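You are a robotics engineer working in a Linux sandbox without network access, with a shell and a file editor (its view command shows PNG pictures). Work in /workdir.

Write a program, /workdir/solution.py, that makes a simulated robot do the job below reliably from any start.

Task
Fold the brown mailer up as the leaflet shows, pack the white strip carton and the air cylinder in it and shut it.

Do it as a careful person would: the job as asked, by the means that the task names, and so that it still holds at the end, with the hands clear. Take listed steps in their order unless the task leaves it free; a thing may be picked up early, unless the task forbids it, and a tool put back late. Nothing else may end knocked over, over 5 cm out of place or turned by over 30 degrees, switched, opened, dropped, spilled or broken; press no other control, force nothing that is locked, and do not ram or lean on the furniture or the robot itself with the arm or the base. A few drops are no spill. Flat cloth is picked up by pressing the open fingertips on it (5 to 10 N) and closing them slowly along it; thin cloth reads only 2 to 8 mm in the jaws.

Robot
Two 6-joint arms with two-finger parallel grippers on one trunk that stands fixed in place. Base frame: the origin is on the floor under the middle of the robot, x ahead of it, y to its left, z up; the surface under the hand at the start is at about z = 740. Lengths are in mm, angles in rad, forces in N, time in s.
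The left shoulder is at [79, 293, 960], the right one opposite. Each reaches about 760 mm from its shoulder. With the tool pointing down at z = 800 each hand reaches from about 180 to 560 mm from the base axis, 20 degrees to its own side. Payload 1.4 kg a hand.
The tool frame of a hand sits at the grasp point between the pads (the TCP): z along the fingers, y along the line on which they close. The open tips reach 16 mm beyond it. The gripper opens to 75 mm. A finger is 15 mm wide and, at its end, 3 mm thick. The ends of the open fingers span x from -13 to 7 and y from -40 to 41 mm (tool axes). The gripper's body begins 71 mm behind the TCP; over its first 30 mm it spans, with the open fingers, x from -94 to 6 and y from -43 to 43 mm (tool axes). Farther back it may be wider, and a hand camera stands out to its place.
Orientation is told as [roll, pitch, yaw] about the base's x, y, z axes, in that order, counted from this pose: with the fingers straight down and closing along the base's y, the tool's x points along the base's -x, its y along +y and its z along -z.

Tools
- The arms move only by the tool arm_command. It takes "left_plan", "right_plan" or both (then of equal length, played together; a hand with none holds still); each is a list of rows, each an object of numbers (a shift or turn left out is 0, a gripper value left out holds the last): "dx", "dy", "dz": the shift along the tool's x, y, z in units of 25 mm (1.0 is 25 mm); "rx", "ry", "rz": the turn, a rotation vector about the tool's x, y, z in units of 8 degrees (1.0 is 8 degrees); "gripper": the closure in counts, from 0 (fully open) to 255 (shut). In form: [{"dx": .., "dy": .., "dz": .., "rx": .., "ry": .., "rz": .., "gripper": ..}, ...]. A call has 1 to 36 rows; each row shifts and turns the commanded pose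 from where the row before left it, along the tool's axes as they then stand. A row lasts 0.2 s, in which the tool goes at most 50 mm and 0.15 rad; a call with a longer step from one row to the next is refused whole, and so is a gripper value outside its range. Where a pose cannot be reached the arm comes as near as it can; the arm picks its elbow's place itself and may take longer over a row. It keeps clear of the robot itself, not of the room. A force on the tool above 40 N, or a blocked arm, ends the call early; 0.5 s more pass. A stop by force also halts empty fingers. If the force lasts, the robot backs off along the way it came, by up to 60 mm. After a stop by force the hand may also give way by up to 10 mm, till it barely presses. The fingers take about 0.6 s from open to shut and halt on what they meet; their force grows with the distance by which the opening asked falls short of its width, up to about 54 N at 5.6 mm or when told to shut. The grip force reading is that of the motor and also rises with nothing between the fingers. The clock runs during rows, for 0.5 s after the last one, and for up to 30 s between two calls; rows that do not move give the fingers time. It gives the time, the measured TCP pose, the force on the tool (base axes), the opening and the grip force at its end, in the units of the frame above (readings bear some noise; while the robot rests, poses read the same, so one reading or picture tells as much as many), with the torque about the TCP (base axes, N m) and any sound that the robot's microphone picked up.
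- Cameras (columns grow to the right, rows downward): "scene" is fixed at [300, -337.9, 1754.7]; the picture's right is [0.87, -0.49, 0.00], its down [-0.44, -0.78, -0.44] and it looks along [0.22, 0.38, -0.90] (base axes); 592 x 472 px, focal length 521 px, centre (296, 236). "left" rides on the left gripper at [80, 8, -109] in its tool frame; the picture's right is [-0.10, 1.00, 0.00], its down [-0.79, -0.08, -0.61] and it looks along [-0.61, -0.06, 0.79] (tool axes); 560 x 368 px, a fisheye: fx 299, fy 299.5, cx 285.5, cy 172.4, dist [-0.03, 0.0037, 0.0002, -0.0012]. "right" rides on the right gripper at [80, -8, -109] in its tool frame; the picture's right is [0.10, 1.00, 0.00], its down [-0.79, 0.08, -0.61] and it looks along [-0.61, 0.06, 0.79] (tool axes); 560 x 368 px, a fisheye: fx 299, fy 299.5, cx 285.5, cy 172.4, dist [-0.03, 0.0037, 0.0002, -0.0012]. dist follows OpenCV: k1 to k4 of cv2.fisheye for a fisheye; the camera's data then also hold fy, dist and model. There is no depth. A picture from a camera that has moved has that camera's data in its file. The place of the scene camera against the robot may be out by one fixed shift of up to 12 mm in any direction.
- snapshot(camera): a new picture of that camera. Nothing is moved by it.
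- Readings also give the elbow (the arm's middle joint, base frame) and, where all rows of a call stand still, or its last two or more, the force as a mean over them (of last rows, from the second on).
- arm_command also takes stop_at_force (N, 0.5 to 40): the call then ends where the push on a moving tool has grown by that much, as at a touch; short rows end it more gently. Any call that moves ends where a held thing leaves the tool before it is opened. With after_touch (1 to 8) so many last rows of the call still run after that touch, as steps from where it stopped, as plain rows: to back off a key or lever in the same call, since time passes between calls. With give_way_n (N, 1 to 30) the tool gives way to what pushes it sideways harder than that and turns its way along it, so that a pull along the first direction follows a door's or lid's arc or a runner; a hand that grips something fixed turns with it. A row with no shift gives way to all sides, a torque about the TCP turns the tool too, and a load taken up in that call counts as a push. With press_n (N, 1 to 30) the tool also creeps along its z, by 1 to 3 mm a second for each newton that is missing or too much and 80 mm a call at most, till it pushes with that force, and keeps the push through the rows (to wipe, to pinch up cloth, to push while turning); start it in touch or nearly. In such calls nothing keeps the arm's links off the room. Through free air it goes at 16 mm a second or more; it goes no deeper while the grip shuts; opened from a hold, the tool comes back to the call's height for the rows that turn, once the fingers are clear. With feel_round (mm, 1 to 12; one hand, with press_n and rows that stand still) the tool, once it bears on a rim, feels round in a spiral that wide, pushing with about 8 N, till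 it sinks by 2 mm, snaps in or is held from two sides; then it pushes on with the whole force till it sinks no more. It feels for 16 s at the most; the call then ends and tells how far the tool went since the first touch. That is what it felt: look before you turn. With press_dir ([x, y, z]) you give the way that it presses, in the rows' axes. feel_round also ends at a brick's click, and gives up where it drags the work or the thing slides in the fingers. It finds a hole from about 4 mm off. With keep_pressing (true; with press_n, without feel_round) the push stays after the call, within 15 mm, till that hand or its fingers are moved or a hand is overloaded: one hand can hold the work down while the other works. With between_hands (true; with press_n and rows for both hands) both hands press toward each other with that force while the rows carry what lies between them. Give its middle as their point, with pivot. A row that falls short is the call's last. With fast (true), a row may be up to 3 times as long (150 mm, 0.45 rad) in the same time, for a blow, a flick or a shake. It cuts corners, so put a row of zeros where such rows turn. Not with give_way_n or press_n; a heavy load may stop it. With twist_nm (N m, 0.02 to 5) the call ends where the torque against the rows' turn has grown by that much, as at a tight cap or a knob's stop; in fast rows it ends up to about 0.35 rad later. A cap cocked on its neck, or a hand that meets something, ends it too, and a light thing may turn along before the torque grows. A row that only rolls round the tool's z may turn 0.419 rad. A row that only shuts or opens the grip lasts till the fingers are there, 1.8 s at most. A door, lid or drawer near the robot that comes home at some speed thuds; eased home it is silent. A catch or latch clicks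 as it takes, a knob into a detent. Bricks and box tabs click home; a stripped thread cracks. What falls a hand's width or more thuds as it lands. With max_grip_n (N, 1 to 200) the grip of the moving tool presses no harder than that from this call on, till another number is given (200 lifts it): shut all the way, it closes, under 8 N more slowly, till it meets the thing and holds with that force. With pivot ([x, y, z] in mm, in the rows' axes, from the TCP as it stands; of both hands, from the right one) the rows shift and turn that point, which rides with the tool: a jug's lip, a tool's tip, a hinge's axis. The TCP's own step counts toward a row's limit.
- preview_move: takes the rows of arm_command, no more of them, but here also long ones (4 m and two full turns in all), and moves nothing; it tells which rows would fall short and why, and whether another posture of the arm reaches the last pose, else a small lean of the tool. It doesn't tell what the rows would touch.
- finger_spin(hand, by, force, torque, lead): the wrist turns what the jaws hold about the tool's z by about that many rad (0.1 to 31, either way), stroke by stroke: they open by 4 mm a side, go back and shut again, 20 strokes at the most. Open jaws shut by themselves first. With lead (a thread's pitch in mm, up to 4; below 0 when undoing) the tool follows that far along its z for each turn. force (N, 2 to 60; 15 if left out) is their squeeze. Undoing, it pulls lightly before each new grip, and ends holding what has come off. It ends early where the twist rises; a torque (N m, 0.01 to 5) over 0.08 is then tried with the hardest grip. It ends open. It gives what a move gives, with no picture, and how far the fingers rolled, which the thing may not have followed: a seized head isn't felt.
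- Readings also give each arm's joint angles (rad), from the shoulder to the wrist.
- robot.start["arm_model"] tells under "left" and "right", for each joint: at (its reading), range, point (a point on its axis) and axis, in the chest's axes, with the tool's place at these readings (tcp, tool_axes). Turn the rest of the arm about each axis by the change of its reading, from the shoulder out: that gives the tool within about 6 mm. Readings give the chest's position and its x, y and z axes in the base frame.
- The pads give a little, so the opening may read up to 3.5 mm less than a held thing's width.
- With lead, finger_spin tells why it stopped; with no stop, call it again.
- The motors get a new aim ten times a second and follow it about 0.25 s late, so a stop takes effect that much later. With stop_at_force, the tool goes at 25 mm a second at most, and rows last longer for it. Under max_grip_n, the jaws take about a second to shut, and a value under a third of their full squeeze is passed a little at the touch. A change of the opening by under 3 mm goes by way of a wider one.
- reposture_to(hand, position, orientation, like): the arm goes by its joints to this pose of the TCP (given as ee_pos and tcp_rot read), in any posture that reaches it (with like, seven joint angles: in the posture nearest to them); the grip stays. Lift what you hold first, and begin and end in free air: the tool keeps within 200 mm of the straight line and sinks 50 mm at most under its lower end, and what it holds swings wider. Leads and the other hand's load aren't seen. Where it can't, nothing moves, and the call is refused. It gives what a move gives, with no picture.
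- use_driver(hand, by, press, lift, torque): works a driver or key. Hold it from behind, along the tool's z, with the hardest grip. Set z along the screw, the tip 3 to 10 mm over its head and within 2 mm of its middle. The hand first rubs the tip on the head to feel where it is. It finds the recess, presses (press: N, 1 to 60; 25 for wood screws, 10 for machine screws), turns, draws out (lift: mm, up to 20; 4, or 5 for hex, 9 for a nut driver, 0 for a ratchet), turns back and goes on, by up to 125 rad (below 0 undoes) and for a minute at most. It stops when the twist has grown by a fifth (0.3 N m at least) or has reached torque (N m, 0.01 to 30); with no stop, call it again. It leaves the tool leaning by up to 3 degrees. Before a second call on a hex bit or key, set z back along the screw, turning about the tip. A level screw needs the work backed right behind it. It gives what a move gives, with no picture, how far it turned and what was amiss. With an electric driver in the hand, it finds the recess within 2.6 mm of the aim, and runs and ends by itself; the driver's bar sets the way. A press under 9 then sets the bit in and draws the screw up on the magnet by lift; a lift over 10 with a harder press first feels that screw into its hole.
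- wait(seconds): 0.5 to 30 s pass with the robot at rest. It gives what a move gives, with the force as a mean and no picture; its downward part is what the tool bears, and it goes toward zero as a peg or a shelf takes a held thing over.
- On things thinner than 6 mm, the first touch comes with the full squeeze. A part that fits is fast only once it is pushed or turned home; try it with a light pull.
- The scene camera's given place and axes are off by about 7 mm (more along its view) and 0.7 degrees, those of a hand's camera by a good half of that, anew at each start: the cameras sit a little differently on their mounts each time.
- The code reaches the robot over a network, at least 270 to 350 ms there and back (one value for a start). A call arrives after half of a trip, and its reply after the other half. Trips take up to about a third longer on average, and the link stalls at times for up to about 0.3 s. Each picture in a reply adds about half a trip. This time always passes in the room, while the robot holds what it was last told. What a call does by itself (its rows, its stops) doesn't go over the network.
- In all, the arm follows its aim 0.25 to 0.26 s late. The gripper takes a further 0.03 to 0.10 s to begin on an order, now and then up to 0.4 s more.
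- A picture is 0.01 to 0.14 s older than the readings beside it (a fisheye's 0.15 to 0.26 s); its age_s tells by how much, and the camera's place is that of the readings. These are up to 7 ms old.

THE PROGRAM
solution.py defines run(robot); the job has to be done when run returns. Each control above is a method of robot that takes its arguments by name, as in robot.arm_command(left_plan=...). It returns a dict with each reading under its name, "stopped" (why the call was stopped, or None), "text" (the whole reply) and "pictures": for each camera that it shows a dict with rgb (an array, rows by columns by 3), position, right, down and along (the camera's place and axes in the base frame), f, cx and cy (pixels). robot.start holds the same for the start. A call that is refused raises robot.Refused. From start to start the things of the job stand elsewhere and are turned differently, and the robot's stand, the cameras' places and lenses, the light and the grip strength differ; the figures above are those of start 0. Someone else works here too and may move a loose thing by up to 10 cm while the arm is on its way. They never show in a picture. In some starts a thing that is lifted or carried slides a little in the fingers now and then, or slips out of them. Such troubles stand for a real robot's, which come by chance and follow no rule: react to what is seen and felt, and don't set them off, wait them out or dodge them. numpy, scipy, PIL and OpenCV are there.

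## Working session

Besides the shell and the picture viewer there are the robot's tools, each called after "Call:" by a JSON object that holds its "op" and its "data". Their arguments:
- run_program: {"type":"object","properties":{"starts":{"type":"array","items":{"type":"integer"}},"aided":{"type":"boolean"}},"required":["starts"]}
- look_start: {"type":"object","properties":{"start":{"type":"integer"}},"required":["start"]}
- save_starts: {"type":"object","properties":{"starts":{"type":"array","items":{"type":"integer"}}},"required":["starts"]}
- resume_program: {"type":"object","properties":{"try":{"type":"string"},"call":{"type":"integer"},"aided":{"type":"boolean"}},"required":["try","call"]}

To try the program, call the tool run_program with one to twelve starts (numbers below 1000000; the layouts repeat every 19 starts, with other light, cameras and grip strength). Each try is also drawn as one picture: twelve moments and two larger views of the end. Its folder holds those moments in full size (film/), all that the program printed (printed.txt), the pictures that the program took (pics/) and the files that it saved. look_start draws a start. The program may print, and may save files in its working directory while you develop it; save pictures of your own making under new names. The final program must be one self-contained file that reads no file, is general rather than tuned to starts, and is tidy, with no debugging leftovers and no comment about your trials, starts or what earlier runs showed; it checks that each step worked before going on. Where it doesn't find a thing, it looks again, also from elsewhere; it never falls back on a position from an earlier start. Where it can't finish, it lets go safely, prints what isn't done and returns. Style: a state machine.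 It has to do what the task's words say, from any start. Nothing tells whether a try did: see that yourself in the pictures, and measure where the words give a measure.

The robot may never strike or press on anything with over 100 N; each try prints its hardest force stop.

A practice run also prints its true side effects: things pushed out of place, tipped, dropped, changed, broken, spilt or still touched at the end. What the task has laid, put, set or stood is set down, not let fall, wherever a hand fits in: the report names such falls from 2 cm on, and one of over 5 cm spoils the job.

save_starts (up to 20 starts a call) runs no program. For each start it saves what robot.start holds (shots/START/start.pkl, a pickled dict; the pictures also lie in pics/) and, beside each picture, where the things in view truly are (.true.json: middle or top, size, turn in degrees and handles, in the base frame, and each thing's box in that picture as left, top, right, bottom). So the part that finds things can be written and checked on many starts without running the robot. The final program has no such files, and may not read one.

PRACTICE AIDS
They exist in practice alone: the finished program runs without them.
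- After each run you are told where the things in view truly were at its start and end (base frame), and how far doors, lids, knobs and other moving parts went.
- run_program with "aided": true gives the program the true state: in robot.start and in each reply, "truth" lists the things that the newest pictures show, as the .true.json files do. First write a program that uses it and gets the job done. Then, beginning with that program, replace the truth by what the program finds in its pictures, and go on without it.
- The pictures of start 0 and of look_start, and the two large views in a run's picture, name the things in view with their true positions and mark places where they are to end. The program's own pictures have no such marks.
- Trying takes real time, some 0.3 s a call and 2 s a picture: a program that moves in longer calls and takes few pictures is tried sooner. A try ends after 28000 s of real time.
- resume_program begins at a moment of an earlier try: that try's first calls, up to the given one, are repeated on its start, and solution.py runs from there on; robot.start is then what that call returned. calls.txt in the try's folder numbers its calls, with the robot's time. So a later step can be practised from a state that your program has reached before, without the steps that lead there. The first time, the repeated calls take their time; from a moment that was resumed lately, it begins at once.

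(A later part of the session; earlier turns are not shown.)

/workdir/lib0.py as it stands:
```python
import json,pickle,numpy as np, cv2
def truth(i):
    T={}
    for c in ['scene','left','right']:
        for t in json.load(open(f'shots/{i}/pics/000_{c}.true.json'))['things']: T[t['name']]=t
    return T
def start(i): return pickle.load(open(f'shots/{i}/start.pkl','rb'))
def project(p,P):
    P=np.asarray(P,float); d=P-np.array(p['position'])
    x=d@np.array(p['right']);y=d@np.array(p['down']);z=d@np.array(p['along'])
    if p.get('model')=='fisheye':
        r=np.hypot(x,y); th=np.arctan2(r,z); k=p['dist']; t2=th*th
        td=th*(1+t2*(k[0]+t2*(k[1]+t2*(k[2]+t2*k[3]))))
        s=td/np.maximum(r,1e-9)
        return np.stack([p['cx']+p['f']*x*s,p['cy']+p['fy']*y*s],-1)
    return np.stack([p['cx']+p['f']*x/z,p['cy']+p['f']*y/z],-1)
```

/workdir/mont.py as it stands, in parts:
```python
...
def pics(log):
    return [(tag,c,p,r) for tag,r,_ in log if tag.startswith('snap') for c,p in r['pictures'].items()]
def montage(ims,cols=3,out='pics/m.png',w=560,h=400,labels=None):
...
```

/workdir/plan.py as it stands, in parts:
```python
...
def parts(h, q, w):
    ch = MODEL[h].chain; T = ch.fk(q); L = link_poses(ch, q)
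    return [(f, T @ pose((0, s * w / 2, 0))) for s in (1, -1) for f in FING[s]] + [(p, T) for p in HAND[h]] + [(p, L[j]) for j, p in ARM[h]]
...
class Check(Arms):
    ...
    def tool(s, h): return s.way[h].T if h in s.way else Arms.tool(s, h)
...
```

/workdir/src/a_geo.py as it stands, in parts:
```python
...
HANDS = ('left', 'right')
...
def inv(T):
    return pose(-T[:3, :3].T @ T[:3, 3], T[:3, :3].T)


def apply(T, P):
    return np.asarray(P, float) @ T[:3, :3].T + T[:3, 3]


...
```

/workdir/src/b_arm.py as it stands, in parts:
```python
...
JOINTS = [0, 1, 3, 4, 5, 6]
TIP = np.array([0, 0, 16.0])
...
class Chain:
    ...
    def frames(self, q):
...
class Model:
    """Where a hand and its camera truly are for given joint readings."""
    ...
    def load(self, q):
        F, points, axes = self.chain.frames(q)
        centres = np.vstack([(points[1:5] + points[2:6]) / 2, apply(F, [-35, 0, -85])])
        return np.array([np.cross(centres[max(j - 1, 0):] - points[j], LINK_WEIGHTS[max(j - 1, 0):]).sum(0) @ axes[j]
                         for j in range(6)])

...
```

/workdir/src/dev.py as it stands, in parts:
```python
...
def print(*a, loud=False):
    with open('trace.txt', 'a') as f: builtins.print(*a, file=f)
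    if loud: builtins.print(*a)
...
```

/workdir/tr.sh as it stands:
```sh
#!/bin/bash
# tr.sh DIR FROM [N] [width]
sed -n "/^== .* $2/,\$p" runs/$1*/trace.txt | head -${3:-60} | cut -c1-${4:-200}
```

```bash
cd /workdir; for d in 0 14 9; do ./tr.sh 055_start$d 'crease_front' 15 170; done; ls runs | grep 053; for d in 4 12; do ./tr.sh 053_start$d 'roll_side left' 18 170; done
```

```text
== 88 crease_front t=249 22:15:45
89 crease_fr:4 r(-140,15,75)d(3,0,-2)F(1,0,0)w0 M(337,-52,89.9 t1 z1) B=39 flap=-1
90 crease_fr:6 l(266,-0,64)d(1,0,-1)F(-2,2,2)w2g54 M(333,-51,89.5 t15 z16) B=27 lid=7
91 crease_fr:7 #23 scene
92 scoop:3 r(-130,15,4)d(-2,-3,-0)F(-0,1,2)w55 M(334,-51,89.5 t15 z16)
93 scoop:4 r(-105,15,4)d(-1,-0,-2)F(-1,-0,-1)w55
94 pinch:2 r(-87,15,73)d(0,2,-3)F(1,0,-2)w55 M(334,-51,89.5 t17 z18) B=28
95 pinch:3 r(-87,15,73)d(1,2,-3)F(1,-1,-0)w2g54 M(334,-48,89.4 t25 z27) B=35 F=1 lid=8
96 crease_fr:10 l(295,-0,96)d(0,-1,-1)F(1,-3,-2)w50 M(334,-48,89.2 t26 z26) B=27
97 crease_fr:13 r(-92,15,31)d(5,-1,6)F(-1,-3,0)w2g54 M(335,-48,89.5 t6 z7) F=31 lid=7
98 crease_fr:14 #24 scene
99 crease_fr:16 r(-130,15,75)d(0,-1,-1)F(-1,-1,-1)w30 M(335,-44,89.1 t22 z23) B=26 F=12
100 see:6 #25 scene M(335,-43,89.1 t24 z25)
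   see 0.63 M(335,-52,88.8) err(-6.2,-2.2,0.7) sd(1.1,0.7,0.2) F=12~7/12 B=-2~3/26 lid=13~4/7 flap=39~2/-0
== 100 back_wall t=270 22:16:27
== 94 crease_front t=264 22:15:43
95 crease_fr:4 r(-140,15,75)d(2,2,-1)F(0,-2,-2)w0 M(342,-62,89.5 t0 z1)
96 crease_fr:6 l(266,0,64)d(-1,1,-2)F(1,-2,-1)w2g56 M(339,-61,88.9 t15 z15) B=29 flap=-0 lid=4
97 crease_fr:7 #24 scene
98 scoop:3 r(-130,15,4)d(-2,-1,1)F(-1,-0,2)w56
99 scoop:4 r(-105,15,4)d(-1,-1,-1)F(-1,-1,-1)w56
100 pinch:2 r(-87,15,73)d(-0,2,-2)F(1,3,-0)w56 M(339,-60,88.9 t17 z18) B=31
101 pinch:3 r(-87,15,73)d(-0,1,-1)F(-0,-0,0)w2g56 M(339,-57,88.9 t26 z27) B=38 F=0 lid=5
102 crease_fr:10 l(295,0,96)d(-2,1,-2)F(-1,1,-0)w50 M(339,-58,89.1 t26 z27) B=29 lid=4
103 crease_fr:13 r(-92,15,31)d(4,1,5)F(-1,-2,1)w3g56 M(341,-57,88.6 t6 z7) B=28 F=32
104 crease_fr:14 #25 scene
105 crease_fr:16 r(-130,15,75)d(-1,-1,-0)F(0,0,-1)w30 M(340,-52,88.6 t25 z26) F=12
106 see:6 #26 scene M(340,-51,88.6 t28 z28)
   see 0.59 M(338,-55,89.6) err(-9.7,-1.5,1.2) sd(0.8,1.0,0.2) F=12~7/12 B=9~4/28 lid=-2~5/4
== 106 back_wall t=285 22:16:27
== 82 crease_front t=228 22:14:56
83 crease_fr:4 r(-140,15,75)d(1,3,-1)F(-3,-2,-3)w0 M(341,-54,88.8 t1 z2) B=39 flap=-1
84 crease_fr:6 l(266,0,64)d(-2,1,0)F(-3,2,1)w2g58 M(339,-54,88.6 t15 z16) B=27 lid=7
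85 crease_fr:7 #22 scene
86 scoop:3 r(-130,15,4)d(-3,-1,0)F(-1,-1,-1)w56
87 scoop:4 r(-105,15,4)d(-19,-2,-1)F(2,1,1)w56 stopped: stopped in row 4 (right hand): the force on the tool passed its limit at 40 N (the readings are from after the
ERROR Trouble('a move was cut short (stopped in row 4 (right hand): the force on the tool passed its limit at 40 N (the readings are from after the stop); the commanded p
053_start0
053_start12
053_start15
053_start4
== 205 roll_side left t=528 21:31:10
206 hold:3 r(-14,-8,17)d(-1,-2,1)F(-2,-2,1)w0 M(365,12,0.5) B=82 F=80 lid=4
207 hold:4 r(-14,-8,3)d(-1,-9,-3)F(-1,-1,17)w0
208 roll_side:11 l(-6,196,61)d(-1,1,3)F(-1,-2,3)w50
209 roll_side:13 l(-6,70,73)d(-4,5,-7)F(0,1,0)w52 LFe=91 Li=104 Lo=74 Lt=9
210 roll_side:14 #43 scene
211 roll_side:16 l(-6,65,67)d(-5,2,-4)F(0,2,0)w49 LFe=88 Li=102 Lo=86 Lt=7
212 roll_side:16 l(-3,64,62)d(-8,1,-5)F(1,1,1)w46 LFe=89 Li=107 Lo=90 Lt=8
213 roll_side:16 l(1,66,56)d(-11,2,-6)F(-1,2,2)w40 Li=119 Lo=88
214 roll_side:16 l(4,70,51)d(-13,2,-6)F(-4,4,3)w35 Li=127 Lo=89
215 roll_side:16 l(6,74,45)d(-13,0,-4)F(0,1,2)w29g5 LBe=90 LFe=90 Li=132 Lo=90 Lt=10
216 roll_side:16 l(7,81,39)d(-12,-2,-1)F(-4,1,2)w25g5 Li=129 Lt=22
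217 roll_side:16 l(6,90,33)d(-11,-3,3)F(-4,2,5)w17g7 Li=124 Lt=40
218 roll_side:18 #44 scene
219 roll_side:20 l(-6,92,30)d(1,-1,5)F(-1,2,2)w10g22 F=81 Lt=52
220 roll_side:21 #45 scene Li=123 Lt=53
221 roll_side:22 l(-6,92,30)d(0,1,4)F(-0,0,5)w9g16 Li=122 Lt=58 Ro=0
222 roll_side:23 l(-6,92,30)d(2,-3,5)F(-0,0,2)w28 LBe=89 LFe=89 Li=113 Lo=89 Lt=43
== 205 roll_side left t=533 21:31:12
206 hold:3 r(-14,-8,17)d(-3,-1,1)F(-0,-1,-0)w0 B=81 F=82 lid=6
207 hold:4 r(-14,-8,3)d(-3,-6,-3)F(-1,0,17)w0
208 roll_side:11 l(-6,193,64)d(1,2,-1)F(-0,1,0)w50
209 roll_side:13 l(-6,70,73)d(-2,8,-7)F(2,2,0)w52 B=80 LBe=96 Li=103 Lo=73 Lt=8
210 roll_side:14 #43 scene
211 roll_side:16 l(-6,65,67)d(-2,3,-4)F(-1,1,2)w49 B=82 LBe=88 Lo=83 Lt=7
212 roll_side:16 l(-5,63,63)d(-4,3,-6)F(1,1,2)w44 LBe=89 Li=108 Lo=89 Lt=8
213 roll_side:16 l(-3,65,58)d(-4,4,-8)F(1,-1,-0)w40 Li=118
214 roll_side:16 l(-2,67,52)d(-6,3,-7)F(-1,2,1)w37 LBe=90 LFe=90 Li=123 Lo=90 Lt=9
215 roll_side:16 l(-1,73,46)d(-5,2,-4)F(0,1,0)w30 Li=134 Lt=8
216 roll_side:16 l(-1,79,40)d(-5,0,-0)F(-4,4,3)w24 Li=132 Lt=17
217 roll_side:16 l(-1,88,33)d(-5,1,4)F(-1,0,1)w17 M(367,14,0.2) Li=124 Lt=40 Ro=0 stopped: stopped in row 3 (left hand): the held thing left the tool; the commanded pose 
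218 roll_side:18 #44 scene
219 roll_side:20 l(-6,92,30)d(0,6,6)F(0,-0,0)w8g44 M(366,16,0.0 t0 z1) Li=123 Lt=56
220 roll_side:21 #45 scene Li=122 Lt=57
221 roll_side:22 l(-6,92,30)d(-1,7,5)F(2,-1,5)w8g44
222 roll_side:23 l(-6,92,30)d(-3,6,4)F(2,-2,-0)w28 M(365,21,0.0) LBe=89 LFe=89 Li=113 Lo=89 Lt=44
```

```bash
cd /workdir; python3 - <<'E'
import pickle, mont
ims=[];L=[]
for d,sel in (('055_start2',[29,30]),('055_start9',[-2,-1])):
    P=mont.pics(pickle.load(open(f'runs/{d}/log.pkl','rb')))
    for i in sel:
        ims.append(P[i][2]['rgb'][60:400,60:500]);L.append(d+' '+P[i][0])
mont.montage(ims,2,labels=L,w=700,h=540)
E
ls runs/055_start9 runs/055_start9/film
```

```text
runs/055_start9:
calls.txt
ck_0.pkl
ck_35.pkl
ck_47.pkl
ck_53.pkl
ck_59.pkl
ck_65.pkl
ck_67.pkl
ck_82.pkl
film
film.png
log.pkl
pics
printed.txt
solution.py
trace.txt

runs/055_start9/film:
00_0s.png
01_14s.png
02_28s.png
03_54s.png
04_74s.png
05_121s.png
06_136s.png
07_154s.png
08_173s.png
09_198s.png
10_225s.png
11_237s.png
```

View /workdir/pics/m.png

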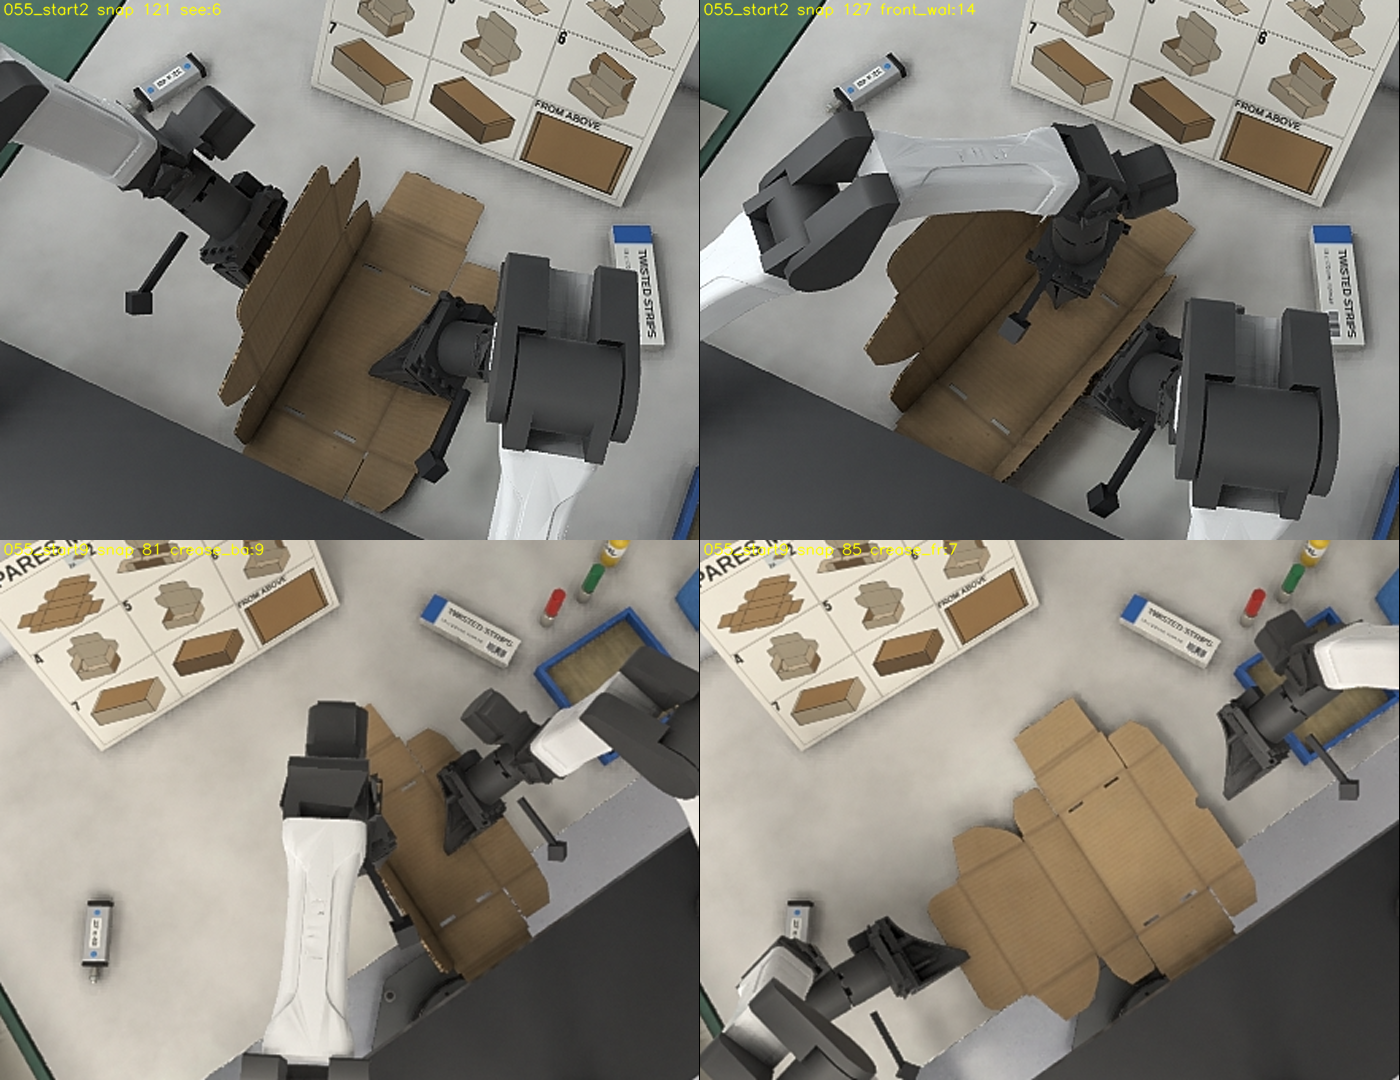

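```bash
cd /workdir; for d in runs/055_start15 runs/055_start7 runs/053_start*; do echo $d; grep -A5 -m1 'front_wal:3' $d/trace.txt | cut -c1-150 | tail -5; done
cat > hl.py <<'E'
import sys,pickle
from plan import *
def hl(d,a,b):
    L=pickle.load(open(f'runs/{d}/log.pkl','rb')); M={h:Model(L[0][1],h) for h in HANDS}
    for tag,r,x in L[1:]:
        n=int(tag.split()[1])
        if a<=n<=b and tag.startswith('go'):
            o=[]
            for h in HANDS:
                M[h].error=x['err'][h]; T=inv(x['box'])@M[h].tool(np.array(r[h+'_joint angles'])[JOINTS])
                o+= [h[0],apply(T,TIP).round(),(inv(x['box'])[:3,:3]@r[h+'_force']).round()]
            print(tag,*o)
if __name__=='__main__': hl(sys.argv[1],int(sys.argv[2]),int(sys.argv[3]))
E
python3 hl.py 055_start2 122 129
```

```text
runs/055_start15
109 front_wal:6 l(10,-55,3)d(1,2,-1)F(-0,0,16)w0
110 front_wal:9 r(-100,22,18)d(-10,1,-9)F(-4,0,-1)w0 M(342,-40,86.3) F=18
111 front_wal:11 r(-62,22,53)d(-1,8,-5)F(-5,1,-5)w0 M(339,-30,81.9) B=77 F=75 lid=7
112 front_wal:13 r(-21,22,37)d(3,3,-1)F(-2,1,6)w0 F=134 LBe=-1
113 front_wal:14 #27 scene
runs/055_start7
121 front_wal:6 l(10,-62,3)d(2,2,-4)F(-3,-2,17)w0 M(336,-46,88.6)
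122 front_wal:9 r(-100,15,18)d(-10,0,-9)F(-4,-1,-1)w0 M(336,-45,88.1) F=18
123 front_wal:11 r(-62,15,53)d(-1,7,-2)F(-4,1,-5)w0 M(332,-35,82.8) B=76 F=75
124 front_wal:13 r(-21,15,37)d(1,4,-1)F(-4,2,6)w0 F=130 LBe=-1 lid=7
125 front_wal:14 #29 scene F=131
runs/053_start0
runs/053_start12
115 front_wal:6 l(10,-56,3)d(1,1,-3)F(4,4,16)w0 M(336,-49,88.7)
116 front_wal:9 r(-100,21,18)d(-10,2,-11)F(-5,-1,0)w0 M(336,-48,88.6) F=17
117 front_wal:11 r(-62,21,53)d(-1,3,-4)F(-4,0,-0)w0 M(335,-46,88.1) B=81 F=84
118 front_wal:13 r(-21,21,37)d(0,3,-1)F(-5,-2,5)w0 M(335,-46,87.8) F=137 LBe=-1 LFe=-4 RFe=-4
119 front_wal:14 #28 scene LFe=-5 RFe=-5
runs/053_start15
109 front_wal:6 l(10,-53,3)d(2,2,-2)F(2,3,16)w0
110 front_wal:9 r(-100,24,18)d(-10,1,-9)F(-5,0,-2)w0 M(343,-42,87.4) F=18
111 front_wal:11 r(-62,24,53)d(-1,8,-6)F(-5,-1,-4)w0 M(340,-32,82.4) B=77 F=74 lid=7
112 front_wal:13 r(-21,24,37)d(3,4,-2)F(-2,1,4)w0 F=134 LBe=-1
113 front_wal:14 #27 scene
runs/053_start4
115 front_wal:6 l(10,-60,3)d(1,0,-3)F(-2,-2,16)w0
116 front_wal:9 r(-100,17,18)d(-10,2,-11)F(-6,-2,-4)w0 M(332,-49,88.6) F=16
117 front_wal:11 r(-62,17,53)d(2,10,-4)F(-5,0,-4)w0 M(329,-40,84.2) B=80 F=77
118 front_wal:13 r(-21,17,37)d(6,7,-1)F(-2,1,4)w0 F=135 LBe=-1 LFe=-1 RFe=-1
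119 front_wal:14 #28 scene
go 122 front_wal:3 l [ 11. -55.  15.] [2. 2. 1.] r [-143.   22.   17.] [0. 1. 0.]
go 123 front_wal:6 l [ 11. -55.  -1.] [-3. -3. 17.] r [-143.   22.   17.] [1. 0. 0.]
go 124 front_wal:9 l [ 11. -55.  -1.] [-3. -1. 16.] r [-109.   19.    7.] [-4.  0. -1.]
go 125 front_wal:11 l [ 19. -50.  -1.] [-2. -2. 17.] r [-65.  33.  45.] [-3.  3. -0.]
go 126 front_wal:13 l [ 24. -48.  -1.] [-2. -1. 16.] r [-35.  40.  14.] [-5.  2. -2.]
go 128 front_wal:15 l [ 24. -48.  -1.] [-1. -1. 16.] r [-34.  39.  14.] [-4.  1.  1.]
go 129 front_wal:17 l [ 24. -48.  -1.] [-1. -1. 17.] r [-96.  20.  62.] [ 1.  1. -0.]
```

```bash
cd /workdir; grep -l "keep_pressing" -r --include=*.py . | head -30; grep -h "press_n" -r --include=*.py . | sort | uniq -c | sort -rn | head; grep -h "blocked" runs/*/trace.txt runs/*/printed.txt 2>/dev/null | cut -c1-220 | head -20
```

```text
206 roll_side:12 r(-14,-7,3)d(2,3,2)F(-0,0,0)w0 M(373,-3,-0.3) F=80 LBe=87 LFe=89 Li=107 Lo=72 Lt=5 stopped: stopped in row 5 (right hand): the arm was blocked (hand on something outside); the commanded pose is now the  
ERROR Trouble('a move was cut short (stopped in row 5 (right hand): the arm was blocked (hand on something outside); the commanded pose is now the measured one)') [('run', 1530), ('roll_side', 1547), ('firmly', 855), ('m
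117 crease_si:6 l(-6,217,1)d(20,38,80)F(-1,-1,3)w44 stopped: stopped in row 9 (left hand): the arm was blocked (forearm on something outside); the commanded pose is now th left hand out of reach, approached as far as the
ERROR Trouble('a move was cut short (stopped in row 9 (left hand): the arm was blocked (forearm on something outside); the commanded pose is now the measured one)') [('run', 820), ('side_walls', 724), ('side_wall', 717),
56 carry:4 r(-97,0,38)d(0,-1,36)F(-2,-1,-0)w40 stopped: stopped in row 13 (right hand): the arm was blocked (forearm on something outside); the commanded pose is now 
ERROR Trouble('a move was cut short (stopped in row 13 (right hand): the arm was blocked (forearm on something outside); the commanded pose is now the measured one)') [('run', 822), ('turn_back', 605), ('carry', 590), ('
39 scoop:4 r(-105,15,4)d(-18,-2,5)F(-0,-0,-0)w56 stopped: stopped in row 4 (right hand): the arm was blocked (forearm on something outside); the commanded pose is now t
ERROR Trouble('a move was cut short (stopped in row 4 (right hand): the arm was blocked (forearm on something outside); the commanded pose is now the measured one)') [('run', 861), ('crease_front', 574), ('scoop', 520), 
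ERROR Trouble('a move was cut short (stopped in row 5 (right hand): the arm was blocked (hand on something outside); the commanded pose is now the measured one)') [('run', 1530), ('roll_side', 1547), ('firmly', 855), ('m
```

```bash
cd /workdir; grep -l "scoop:4.*blocked" runs/*/trace.txt; grep -h "carry:4.*blocked" -l runs/*/trace.txt; tail -5 runs/055_start9/calls.txt | cut -c1-400; python3 - <<'E'
import cv2,glob
a=cv2.imread('runs/055_start9/film/11_237s.png'); print(a.shape)
f=cv2.imread('runs/055_start9/film.png'); print(f.shape)
cv2.imwrite('pics/m.png',f[f.shape[0]//2:])
E
```

```text
83 230.4 s arm_command
84 233.6 s arm_command
85 233.8 s snapshot
86 235.7 s arm_command
87 237.2 s arm_command
(400, 640, 3)
(1000, 1280, 3)
```

View /workdir/pics/m.png

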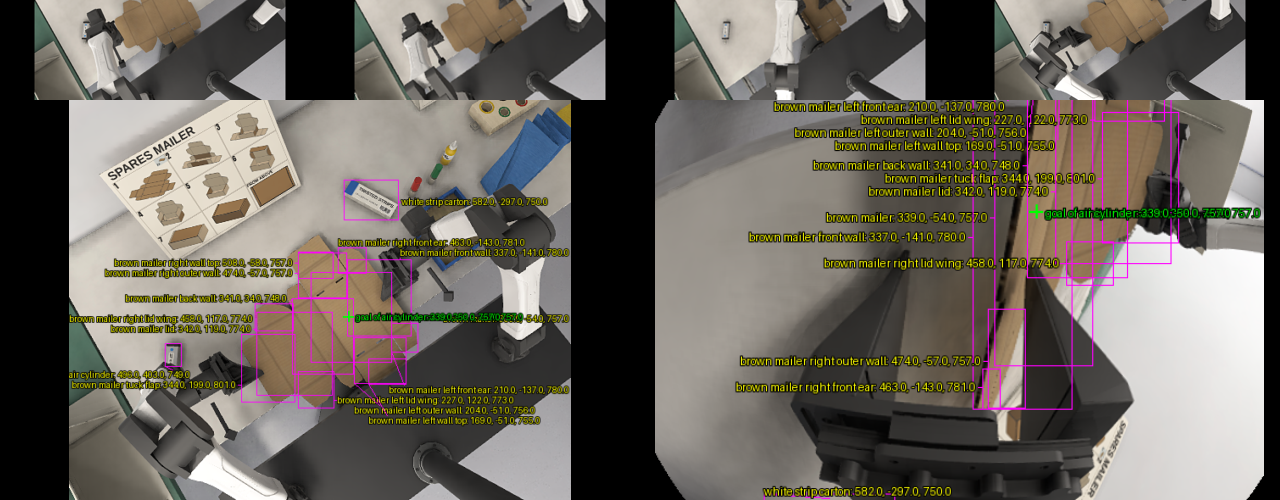

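```bash
cd /workdir; grep -l "scoop:4.*blocked" runs/*/printed.txt;  grep -l "carry:4.*blocked" runs/*/printed.txt; python3 - <<'E'
from plan import *
L=pickle.load(open('runs/055_start9/log.pkl','rb'))
for tag,r,x in L[-3:]:
    if not tag.startswith('go'): continue
    m=Model(L[0][1],'right'); m.error=x['err']['right']; q=np.array(r['right_joint angles'])[JOINTS]
    print(tag,np.degrees(q).round(), m.chain.frames(q)[1].round().tolist(), apply(m.tool(q),TIP).round(), r['right_ee_pos'], r['stopped'])
    print({k:v for k,v in r.items() if k not in('truth','pictures') and not k.startswith('left')})
for t in L[0][1]['truth']:
    if not t['name'].startswith('brown'): print(t)
E
```

```text
runs/044_start12/printed.txt
runs/040_start12/printed.txt
go 86 scoop:3 [ -4.  37. 128.  16.  35.  -4.] [[60.0, -300.0, 919.0], [80.0, -301.0, 960.0], [239.0, -312.0, 1170.0], [359.0, -320.0, 949.0], [396.0, -322.0, 873.0], [358.0, -291.0, 854.0]] [ 324. -170.  767.] [319.1, -182.9, 777.6] None
{'stopped': None, 'text': "time_s: 233.6\nleft_ee_pos: [346.7, 223.5, 814.3]\nleft_tcp_rot: [-1.271, 0.07, -0.025]\nleft_force: [-2.4, -2.7, 0.7]\nleft_moment: [0.04, 0.02, 0.02]\nleft_width: 2.1\nleft_grasp_force: 58.5\nleft_joint angles: [-0.236, 0.967, 0.0, 1.728, 1.183, 0.408, -0.705]\nleft_elbow: [290.9, 357.2, 1111.1]\nright_ee_pos: [317.3, -207.0, 824.4]\nright_tcp_rot: [0.893, -0.007, -0.026]\nright_force: [0.5, 0.6, -0.8]\nright_moment: [0.04, 0.0, 0.0]\nright_width: 0.0\nright_grasp_force: 44.6\nright_joint angles: [-0.126, 0.485, 0.0, 2.183, 0.588, 0.684, -0.159]\nright_elbow: [203.5, -318.0, 1192.1]\nleft joints allow a turn about the tool's z of: [1.222, -2.793]\nchest position: [0.1, -0.1, 960.0]\nchest axes: [[1.0, 0.0, 0.0], [0.0, 1.0, 0.0], [0.0, 0.0, 1.0]]", 'time_s': 235.7, 'right_ee_pos':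 [319.1, -182.9, 777.6], 'right_tcp_rot': [0.953, -0.024, -0.028], 'right_force': [0.5, -0.7, -0.7], 'right_moment': [-0.02, -0.01, -0.03], 'right_width': 55.8, 'right_grasp_force': 0.1, 'right_joint angles': [-0.065, 0.649, 0.0, 2.236, 0.286, 0.618, -0.066], 'right_elbow': [239.6, -310.3, 1168.5], 'chest position': [0.1, -0.1, 960.0], 'chest axes': [[1.0, 0.0, 0.0], [0.0, 1.0, 0.0], [0.0, 0.0, 1.0]], "right joints allow a turn about the tool's z of": [2.269, -2.094]}
go 87 scoop:4 [ -2.  37. 129.  12.  36.   1.] [[60.0, -300.0, 919.0], [80.0, -301.0, 960.0], [238.0, -306.0, 1172.0], [355.0, -310.0, 948.0], [397.0, -311.0, 875.0], [359.0, -281.0, 854.0]] [ 325. -160.  766.] [320.6, -173.0, 777.0] stopped in row 4 (right hand): the force on the tool passed its limit at 40 N (the readings are from after the stop); the commanded pose is now the measured one
{'stopped': 'stopped in row 4 (right hand): the force on the tool passed its limit at 40 N (the readings are from after the stop); the commanded pose is now the measured one', 'text': "time_s: 235.7\nleft_ee_pos: [346.8, 223.4, 814.5]\nleft_tcp_rot: [-1.271, 0.07, -0.025]\nleft_force: [-0.4, -0.7, 0.4]\nleft_moment: [0.07, 0.05, -0.02]\nleft_width: 2.1\nleft_grasp_force: 58.3\nleft_joint angles: [-0.236, 0.967, 0.0, 1.728, 1.183, 0.408, -0.703]\nleft_elbow: [290.9, 357.2, 1111.1]\nright_ee_pos: [319.1, -182.9, 777.6]\nright_tcp_rot: [0.953, -0.024, -0.028]\nright_force: [0.5, -0.7, -0.7]\nright_moment: [-0.02, -0.01, -0.03]\nright_width: 55.8\nright_grasp_force: 0.1\nright_joint angles: [-0.065, 0.649, 0.0, 2.236, 0.286, 0.618, -0.066]\nright_elbow: [239.6, -310.3, 1168.5]\nright joints allow a turn about the tool's z of: [2.269, -2.094]\nchest position: [0.1, -0.1, 960.0]\nchest axes: [[1.0, 0.0, 0.0], [0.0, 1.0, 0.0],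 [0.0, 0.0, 1.0]]", 'time_s': 237.2, 'right_ee_pos': [320.6, -173.0, 777.0], 'right_tcp_rot': [0.949, -0.017, -0.042], 'right_force': [-0.5, 2.1, 0.6], 'right_moment': [0.0, -0.01, -0.05], 'right_width': 55.8, 'right_grasp_force': 0.1, 'right_joint angles': [-0.033, 0.641, 0.0, 2.257, 0.215, 0.621, 0.014], 'right_elbow': [240.2, -306.4, 1174.1], "right joints allow a turn about the tool's z of": [2.094, -2.094], 'chest position': [0.1, -0.1, 960.0], 'chest axes': [[1.0, 0.0, 0.0], [0.0, 1.0, 0.0], [0.0, 0.0, 1.0]], 'stops so far': '1, the hardest at 40 N', 'stopped in row 4 (right hand)': 'the force on the tool passed its limit at 40 N (the readings are from after the stop); the commanded pose is now the measured one'}
{'name': 'white strip carton', 'centre': [575.0, -217.0, 752.0], 'size': [150.0, 45.0, 20.0], 'yaw': 112.0, 'tilt': 2, 'foot_top_z': [740.0, 764.0]}
{'name': 'air cylinder', 'centre': [496.0, 403.0, 749.0], 'size': [113.0, 32.0, 19.0], 'yaw': 145.0, 'tilt': 0, 'foot_top_z': [740.0, 759.0]}
{'name': 'leaflet', 'centre': [345.0, 661.0, 873.0], 'size': [420.0, 193.0, 265.0], 'yaw': 180.0, 'tilt': 0, 'foot_top_z': [740.0, 1005.0]}
{'name': 'red plug gauge', 'centre': [532.0, -408.0, 782.0], 'size': [22.0, 22.0, 85.0], 'yaw': -90.0, 'tilt': 0, 'foot_top_z': [740.0, 825.0]}
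{'name': 'green plug gauge', 'centre': [532.0, -478.0, 782.0], 'size': [21.0, 21.0, 85.0], 'yaw': -90.0, 'tilt': 0, 'foot_top_z': [740.0, 825.0]}
{'name': 'yellow oil bottle', 'centre': [562.0, -552.0, 790.0], 'size': [30.0, 30.0, 100.0], 'yaw': -90.0, 'tilt': 0, 'foot_top_z': [740.0, 840.0]}
```

```bash
cd /workdir; python3 - <<'E'
from plan import *
from mont import montage
ims=[]
for d,n in (('055_start9',87),('044_start12',39)):
    L=pickle.load(open(f'runs/{d}/log.pkl','rb'))
    for e in L[1:]:
        tag,r=e[:2]
        if tag.startswith('go %d '%n):
            q=np.array(r['right_joint angles'])[JOINTS]; print(d,np.degrees(q).round())
            for a,T in parts('right',q,56): 
                V=apply(T,a.V); print('  ',a.name,V[V[:,2].argmin()].round())
a=cv2.imread('runs/044_start12/film.png'); b=cv2.imread('runs/055_start9/film/11_237s.png')
import glob
f=sorted(glob.glob('runs/044_start12/film/*'))[-1]; a=cv2.imread(f)
cv2.imwrite('pics/m.png',np.hstack([cv2.resize(x[40:300,260:600],None,fx=2.2,fy=2.2,interpolation=cv2.INTER_CUBIC) for x in (a,b)]))
E
grep -B3 -A3 "scoop:4.*blocked" runs/044_start12/printed.txt | cut -c1-200
```

```text
055_start9 [ -2.  37. 129.  12.  36.   1.]
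   tip+ [ 315. -143.  790.]
   finger+ [ 314. -169.  809.]
   tip- [ 314. -178.  742.]
   finger- [ 313. -208.  755.]
   body [ 312. -244.  773.]
   motor [ 368. -259.  802.]
   stalk [ 241. -272.  833.]
   cam [ 220. -264.  820.]
   upper [ 109. -303.  938.]
   fore [ 326. -300.  940.]
   wrist [ 347. -345.  917.]
   yawmotor [ 397. -320.  847.]
   elbow [ 235. -356. 1127.]
044_start12 [ -8.  64.  94.  71.  21. -49.]
   tip+ [ 346. -174.  809.]
   finger+ [ 388. -200.  816.]
   tip- [ 389. -216.  751.]
   finger- [ 430. -242.  744.]
   body [ 442. -249.  754.]
   motor [ 403. -276.  776.]
   stalk [ 283. -326.  802.]
   cam [ 285. -311.  793.]
   upper [  95. -306.  928.]
   fore [ 434. -347.  861.]
   wrist [ 461. -396.  842.]
   yawmotor [ 446. -367.  734.]
   elbow [ 326. -289. 1033.]
36 crease_fr:6 l(266,0,64)d(-1,-0,2)F(-1,1,0)w2g53 M(330,-73,95.0 t12 z13) B=29
37 crease_fr:7 #2 scene
38 scoop:3 r(-130,15,4)d(-3,-1,7)F(-1,0,2)w56
39 scoop:4 r(-105,15,4)d(-18,-2,5)F(-0,-0,-0)w56 stopped: stopped in row 4 (right hand): the arm was blocked (forearm on something outside); the commanded pose is now t
ERROR Trouble('a move was cut short (stopped in row 4 (right hand): the arm was blocked (forearm on something outside); the commanded pose is now the measured one)') [('run', 861), ('crease_front', 57
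```

View /workdir/pics/m.png

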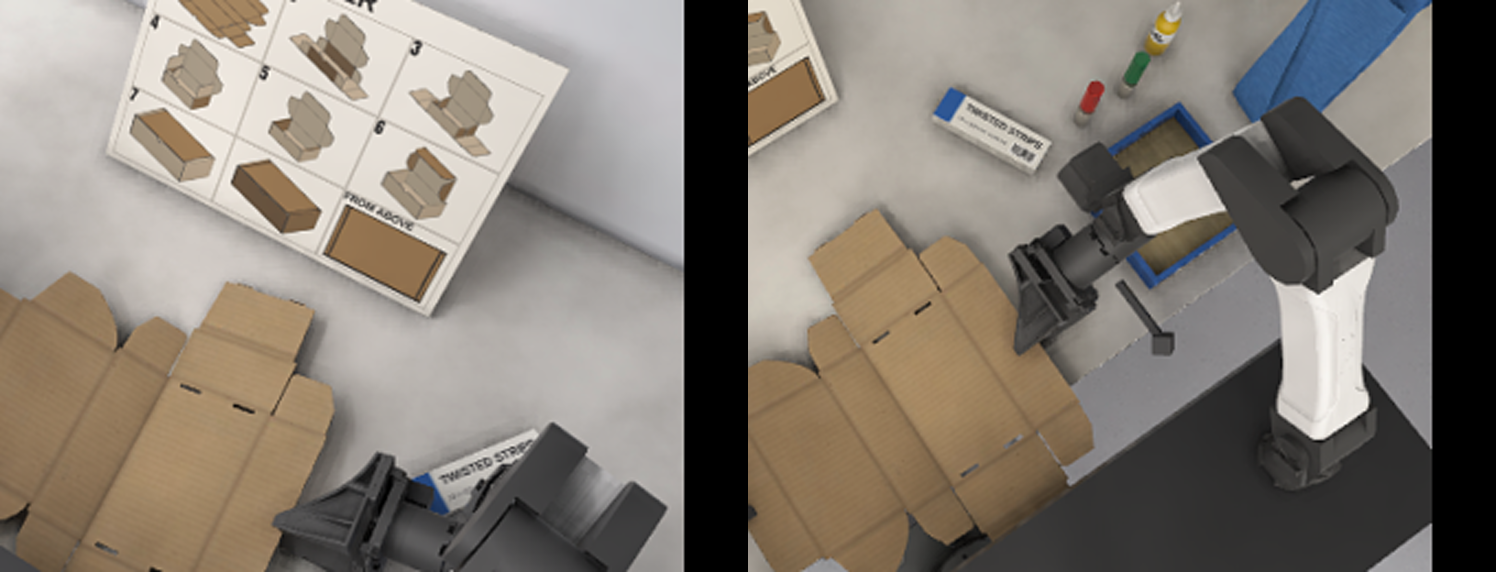

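```bash
cd /workdir; for d in runs/05[2-5]*; do echo $d $(awk '/^== /{s=$3} /^   see /{printf "%s:%s ", substr(s,1,7), $2}' $d/trace.txt); done; grep -h "see " runs/053_start4/trace.txt | cut -c1-260 | tail -12; sed -n '/roll_side:23/,$p' runs/053_start4/trace.txt | cut -c1-200 | head -60
```

```text
runs/052_start0
runs/052_start11
runs/052_start12
runs/052_start14
runs/052_start15
runs/052_start4
runs/053_start0 turn_bl:0.98 turn_bl:0.94 turn_bl:0.97 turn_bl:0.99 turn_bl:0.99
runs/053_start12 turn_bl:0.99 turn_bl:1.01 turn_bl:1.05 crease_:0.90 back_wa:0.98 front_w:0.84 turn_ba:0.83 turn_ba:0.97 turn_ba:0.91 ears:0.90 ears:0.93 ears:0.94 crease_:0.98 roll_si:0.86
runs/053_start15 turn_bl:0.97 turn_bl:0.97 crease_:1.00 back_wa:0.99 front_w:0.79 turn_ba:1.01 turn_ba:0.97 turn_ba:0.97 ears:0.96 ears:0.98 ears:0.85 crease_:0.99 roll_si:0.55
runs/053_start4 turn_bl:0.98 turn_bl:0.98 turn_bl:0.99 crease_:0.79 back_wa:0.94 front_w:0.78 turn_ba:0.84 turn_ba:0.91 turn_ba:0.87 ears:0.78 ears:0.93 ears:0.90 crease_:0.99 roll_si:0.81 crease_:0.88 roll_si:0.79 pack:0.87 pack:0.85
runs/054_start4 :0.19
runs/055_start0 turn_bl:1.00 turn_bl:1.01 turn_bl:0.99 turn_bl:0.98 crease_:0.63 back_wa:0.30
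runs/055_start12
runs/055_start14 turn_bl:0.97 turn_bl:0.97 turn_bl:1.00 turn_bl:0.93 turn_bl:0.91 crease_:0.59
runs/055_start15 turn_bl:0.97 turn_bl:0.96 crease_:1.00 back_wa:0.88 front_w:0.81 turn_ba:0.99 turn_ba:0.97 turn_ba:0.98 ears:0.96 ears:1.00 ears:0.81 crease_:0.98
runs/055_start2 turn_bl:0.98 turn_bl:1.00 turn_bl:1.01 crease_:0.86 back_wa:1.01 front_w:0.32 turn_ba:0.57 turn_ba:0.19 turn_ba:0.14
runs/055_start4
runs/055_start7 turn_bl:0.99 turn_bl:0.99 turn_bl:0.98 turn_bl:0.98 crease_:0.78 back_wa:0.95 front_w:0.85 turn_ba:0.86 turn_ba:0.99 turn_ba:0.90 ears:0.84 ears:0.91 ears:0.84 crease_:0.94
runs/055_start9 turn_bl:0.99 turn_bl:0.97 turn_bl:0.97
   see 0.84 M(331,-47,83.3) err(-0.3,0.8,0.4) sd(1.1,0.6,0.2) F=80~2/80 B=79~2/80 lid=5~2/4
   see 0.91 M(355,-12,41.9) err(-1.1,1.0,0.4) sd(0.6,0.5,0.2) F=79~1/79 B=75~1/76 lid=3~2/4
   see 0.87 M(369,13,0.2) err(-1.8,0.7,0.3) sd(1.3,0.5,0.3) F=79~7/78 B=74~2/74 lid=2~3/4
   see 0.78 M(368,13,-0.0) err(-2.1,1.1,0.1) sd(0.9,0.5,0.2) F=74~1/72 B=67~2/67 lid=3~3/4 RFe=86~7/86 RBe=80~4/81
   see 0.93 M(370,12,0.3) err(-0.8,0.1,0.4) sd(0.6,0.5,0.2) F=71~1/70 B=68~1/67 lid=1~2/4 LFe=86~7/88 LBe=87~4/89 RFe=86~7/86 RBe=81~6/81
   see 0.90 M(371,13,0.0) err(-0.1,0.8,0.3) sd(0.6,0.5,0.2) F=80~1/80 B=84~1/82 lid=2~2/4 LFe=86~7/88 LBe=90~5/89 RFe=86~7/86 RBe=81~7/81
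   see 0.99 M(367,6,-0.3) err(-1.4,1.0,-0.2) sd(0.4,0.5,0.1) F=80~1/? B=83~1/? LFe=85~7/88 LBe=91~6/89 Lo=22~3/21 Li=60~5/60 RFe=86~7/86 RBe=81~4/81
   see 0.81 M(368,7,-0.1) err(-0.7,1.1,0.5) sd(0.6,0.6,0.2) F=81~1/80 B=83~1/82 lid=2~2/4 LFe=85~7/88 LBe=92~7/89 Lo=49~1/52 Lt=84~7/28 Li=91~7/75 RFe=86~7/86 RBe=81~7/81
   see 0.88 M(367,15,-0.6) err(-1.6,0.3,0.6) sd(0.4,0.6,0.2) F=81~1/? B=81~1/? LFe=85~7/88 LBe=91~7/89 Lo=45~1/51 Lt=76~6/28 Li=92~7/74 RFe=86~7/86 RBe=80~6/81 Ro=21~3/22 Ri=61~6/61
   see 0.79 M(367,15,-0.4) err(-1.7,-0.2,0.3) sd(0.6,0.7,0.3) F=88~7/80 B=82~2/81 lid=2~3/4 LFe=85~7/88 LBe=91~7/89 Lo=45~7/51 Lt=76~7/28 Li=92~7/74 RFe=86~7/86 RBe=80~7/81 Ro=52~1/? Rt=89~7/27 Ri=90~7/74
   see 0.87 M(372,18,-3.1) err(-1.6,0.5,0.0) sd(0.4,0.6,0.2) F=81~1/? B=81~1/? LFe=84~7/88 LBe=91~7/89 Lo=38~2/45 Lt=68~5/28 Li=90~7/75 RFe=86~7/86 RBe=80~7/81 Ro=49~1/51 Rt=88~7/27 Ri=89~7/74
   see 0.85 M(372,17,-3.1) err(-1.4,1.0,0.1) sd(0.4,0.6,0.2) F=81~1/? B=81~1/? LFe=84~7/88 LBe=90~7/89 Lo=46~1/51 Lt=61~5/28 Li=88~7/75 RFe=85~7/86 RBe=80~7/81 Ro=44~1/46 Rt=87~7/27 Ri=89~7/74
222 roll_side:23 l(-6,92,30)d(2,-3,5)F(-0,0,2)w28 LBe=89 LFe=89 Li=113 Lo=89 Lt=43
223 roll_side:24 l(-40,200,130)d(-3,-1,-3)F(0,-1,-3)w28 M(365,13,0.5) F=80 LFe=88 Li=75 Lo=52 Lt=28
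224 see:6 #46 scene
   see 0.81 M(368,7,-0.1) err(-0.7,1.1,0.5) sd(0.6,0.6,0.2) F=81~1/80 B=83~1/82 lid=2~2/4 LFe=85~7/88 LBe=92~7/89 Lo=49~1/52 Lt=84~7/28 Li=91~7/75 RFe=86~7/86 RBe=81~7/81
== 224 crease_side right t=562 21:32:12
225 crease_si:4 l(-40,200,130)d(-3,0,1)F(-1,-0,1)w28 r(-40,-200,130)d(-1,-1,-2)F(0,-0,-2)w0 M(365,13,0.8)
226 hold:3 l(-14,8,17)d(-4,-0,0)F(-1,2,1)w0 M(365,13,0.7) B=82 lid=4
227 hold:4 l(-14,8,3)d(-7,5,-4)F(-1,3,18)w0
228 crease_si:6 r(-6,-245,100)d(-3,1,0)F(-4,1,-0)w0
229 take_edge:10 r(-6,-246,14)d(1,-1,1)F(-1,-1,1)w0
230 take_edge:11 r(-6,-235,0)d(0,4,1)F(2,-5,0)w0
231 take_edge:12 r(-6,-232,32)d(1,0,2)F(3,-4,-0)w0 Ri=6 Ro=8 Rt=7
232 take_edge:14 r(-6,-194,74)d(-0,-5,-6)F(1,-2,-1)w0 Ri=10 Ro=26 Rt=11
233 take_edge:15 r(-6,-251,45)d(-0,1,2)F(-2,1,1)w0 lid=4 Ri=1 Ro=7
234 scoop:3 r(-6,-245,4)d(2,-2,1)F(4,-1,-2)w56
235 scoop:4 r(-6,-220,4)d(-1,-1,-1)F(1,-1,-0)w56
236 pinch:2 r(-6,-203,55)d(1,0,-2)F(2,-2,-2)w56 Ri=2 Ro=14 Rt=2
237 pinch:3 r(-6,-203,55)d(0,-1,-3)F(1,1,0)w2g54 Ri=6 Ro=22 Rt=6
238 crease_si:10 r(-6,-118,114)d(-0,-5,-2)F(-1,-2,-3)w2g54 M(365,13,0.5) B=80 RBe=86 Ri=4 Ro=77 Rt=5
239 crease_si:11 #47 scene
240 crease_si:12 Rt=4
241 crease_si:14 r(-6,-184,72)d(1,1,4)F(2,-0,4)w2g54 M(366,13,0.9) RBe=81 Ri=20 Ro=30 Rt=14
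242 crease_si:15 l(-40,200,130)d(-2,-4,-2)F(-3,0,-1)w0 M(366,13,1.0) Lo=51 Lt=28
243 crease_si:17 r(-6,-149,46)d(-0,-1,-2)F(-3,-4,2)w2g54 M(368,16,-0.2 t0 z1) F=80 Ri=105 Ro=2 Rt=11
244 crease_si:18 #48 scene M(368,16,-0.2) B=80
245 crease_si:19 M(368,16,-0.3 t0 z1) Ri=106 Rt=10
246 crease_si:21 r(-6,-145,85)d(-1,1,-2)F(-0,-1,-2)w2g54 M(365,20,0.2 t1 z3) LBe=89 Li=74 Ri=72 Ro=30 Rt=4
247 crease_si:23 r(-20,-215,150)d(-1,0,-0)F(3,1,1)w44 M(365,22,0.3) Ri=61 Ro=22 Rt=1
248 see:6 #49 scene M(365,22,0.0)
   see 0.88 M(367,15,-0.6) err(-1.6,0.3,0.6) sd(0.4,0.6,0.2) F=81~1/? B=81~1/? LFe=85~7/88 LBe=91~7/89 Lo=45~1/51 Lt=76~6/28 Li=92~7/74 RFe=86~7/86 RBe=80~6/81 Ro=21~3/22 Ri=61~6/61
== 248 roll_side right t=620 21:34:11
249 hold:3 l(-14,8,17)d(-3,-0,1)F(-2,2,2)w0 M(365,22,0.3) B=80 F=80 lid=4
250 hold:4 l(-14,8,3)d(-5,5,-4)F(-0,2,16)w0 Ri=60
251 roll_side:11 r(-6,-196,60)d(-1,-2,-0)F(-0,-0,1)w49 Rt=1
252 roll_side:13 r(-6,-70,73)d(-3,-6,-6)F(-0,-1,0)w52 B=79 RBe=88 Ri=103 Ro=75 Rt=8
253 roll_side:14 #50 scene
254 roll_side:16 r(-6,-65,67)d(-4,-4,-4)F(-0,-2,2)w48 RFe=88 Ro=83 Rt=7
255 roll_side:16 r(-3,-62,63)d(-6,-4,-6)F(-1,-3,0)w44 RBe=90 RFe=90 Ri=108 Ro=90 Rt=8
256 roll_side:16 r(-1,-64,57)d(-8,-7,-8)F(0,-1,0)w32 Ri=126 Rt=10
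257 roll_side:16 r(1,-65,53)d(-9,-7,-8)F(-1,-3,-2)w28g8 Ri=130 Rt=11
258 roll_side:16 r(3,-69,47)d(-11,-6,-6)F(-2,-3,3)w29 M(365,22,0.5) B=80 Ri=128 Rt=15
259 roll_side:16 r(4,-76,41)d(-10,-5,-2)F(-5,-6,3)w24g4 Ri=126 Rt=24
260 roll_side:16 r(4,-84,34)d(-10,-2,2)F(-3,-4,5)w18g15 Ri=124 Rt=37
261 roll_side:18 #51 scene Rt=38
262 roll_side:20 r(-6,-92,30)d(-0,-0,6)F(-0,-1,3)w11g33 Rt=48
263 roll_side:21 #52 scene B=81 Rt=49
264 roll_side:22 r(-6,-92,30)d(-1,-3,5)F(1,-1,7)w8g54 F=81 Rt=56
265 roll_side:23 r(-6,-92,30)d(2,6,5)F(0,-0,2)w28 RBe=89 RFe=89 Ri=111 Ro=89 Rt=41
266 roll_side:24 r(-40,-200,130)d(-1,0,-1)F(-0,1,-1)w28 F=80 Lt=28 lid=4 RBe=81 RFe=86 Ri=74 Rt=27
267 see:6 #53 scene
   see 0.79 M(367,15,-0.4) err(-1.7,-0.2,0.3) sd(0.6,0.7,0.3) F=88~7/80 B=82~2/81 lid=2~3/4 LFe=85~7/88 LBe=91~7/89 Lo=45~7/51 Lt=76~7/28 Li=92~7/74 RFe=86~7/86 RBe=80~7/81 Ro=52~1/? Rt=89~7/27 Ri=90~
== 267 pack t=655 21:35:34
268 pack:1 l(-40,200,130)d(-0,-1,-1)F(-1,-1,-2)w0 r(-40,-200,130)d(-4,0,-1)F(-2,-1,0)w28 M(365,21,0.0) Ro=52
269 pick:9 r(130,-357,100)d(-0,-0,2)F(-2,-0,-0)w75 flap=-1 F=80 lid=4
270 look_at:2 #54 right
   item carton 0.88 (553,-319,24) err(4.9,-0.2,-0.3)
271 pick:18 r(189,-332,7)d(3,1,3)F(3,-1,0)w75 B=81
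272 pick:19 r(189,-332,7)d(2,1,1)F(1,0,2)w45
273 transfer:4 r(189,-332,92)d(-1,0,-1)F(4,1,-0)w15 stopped: stopped in row 3 (right hand): the held thing left the tool; the commanded pose is now the measured one
274 transfer:5 r(-5,-230,95)d(1,1,-2)F(4,0,-0)w0 RBe=81 RFe=86 Ri=74 Ro=52 Rt=27
```

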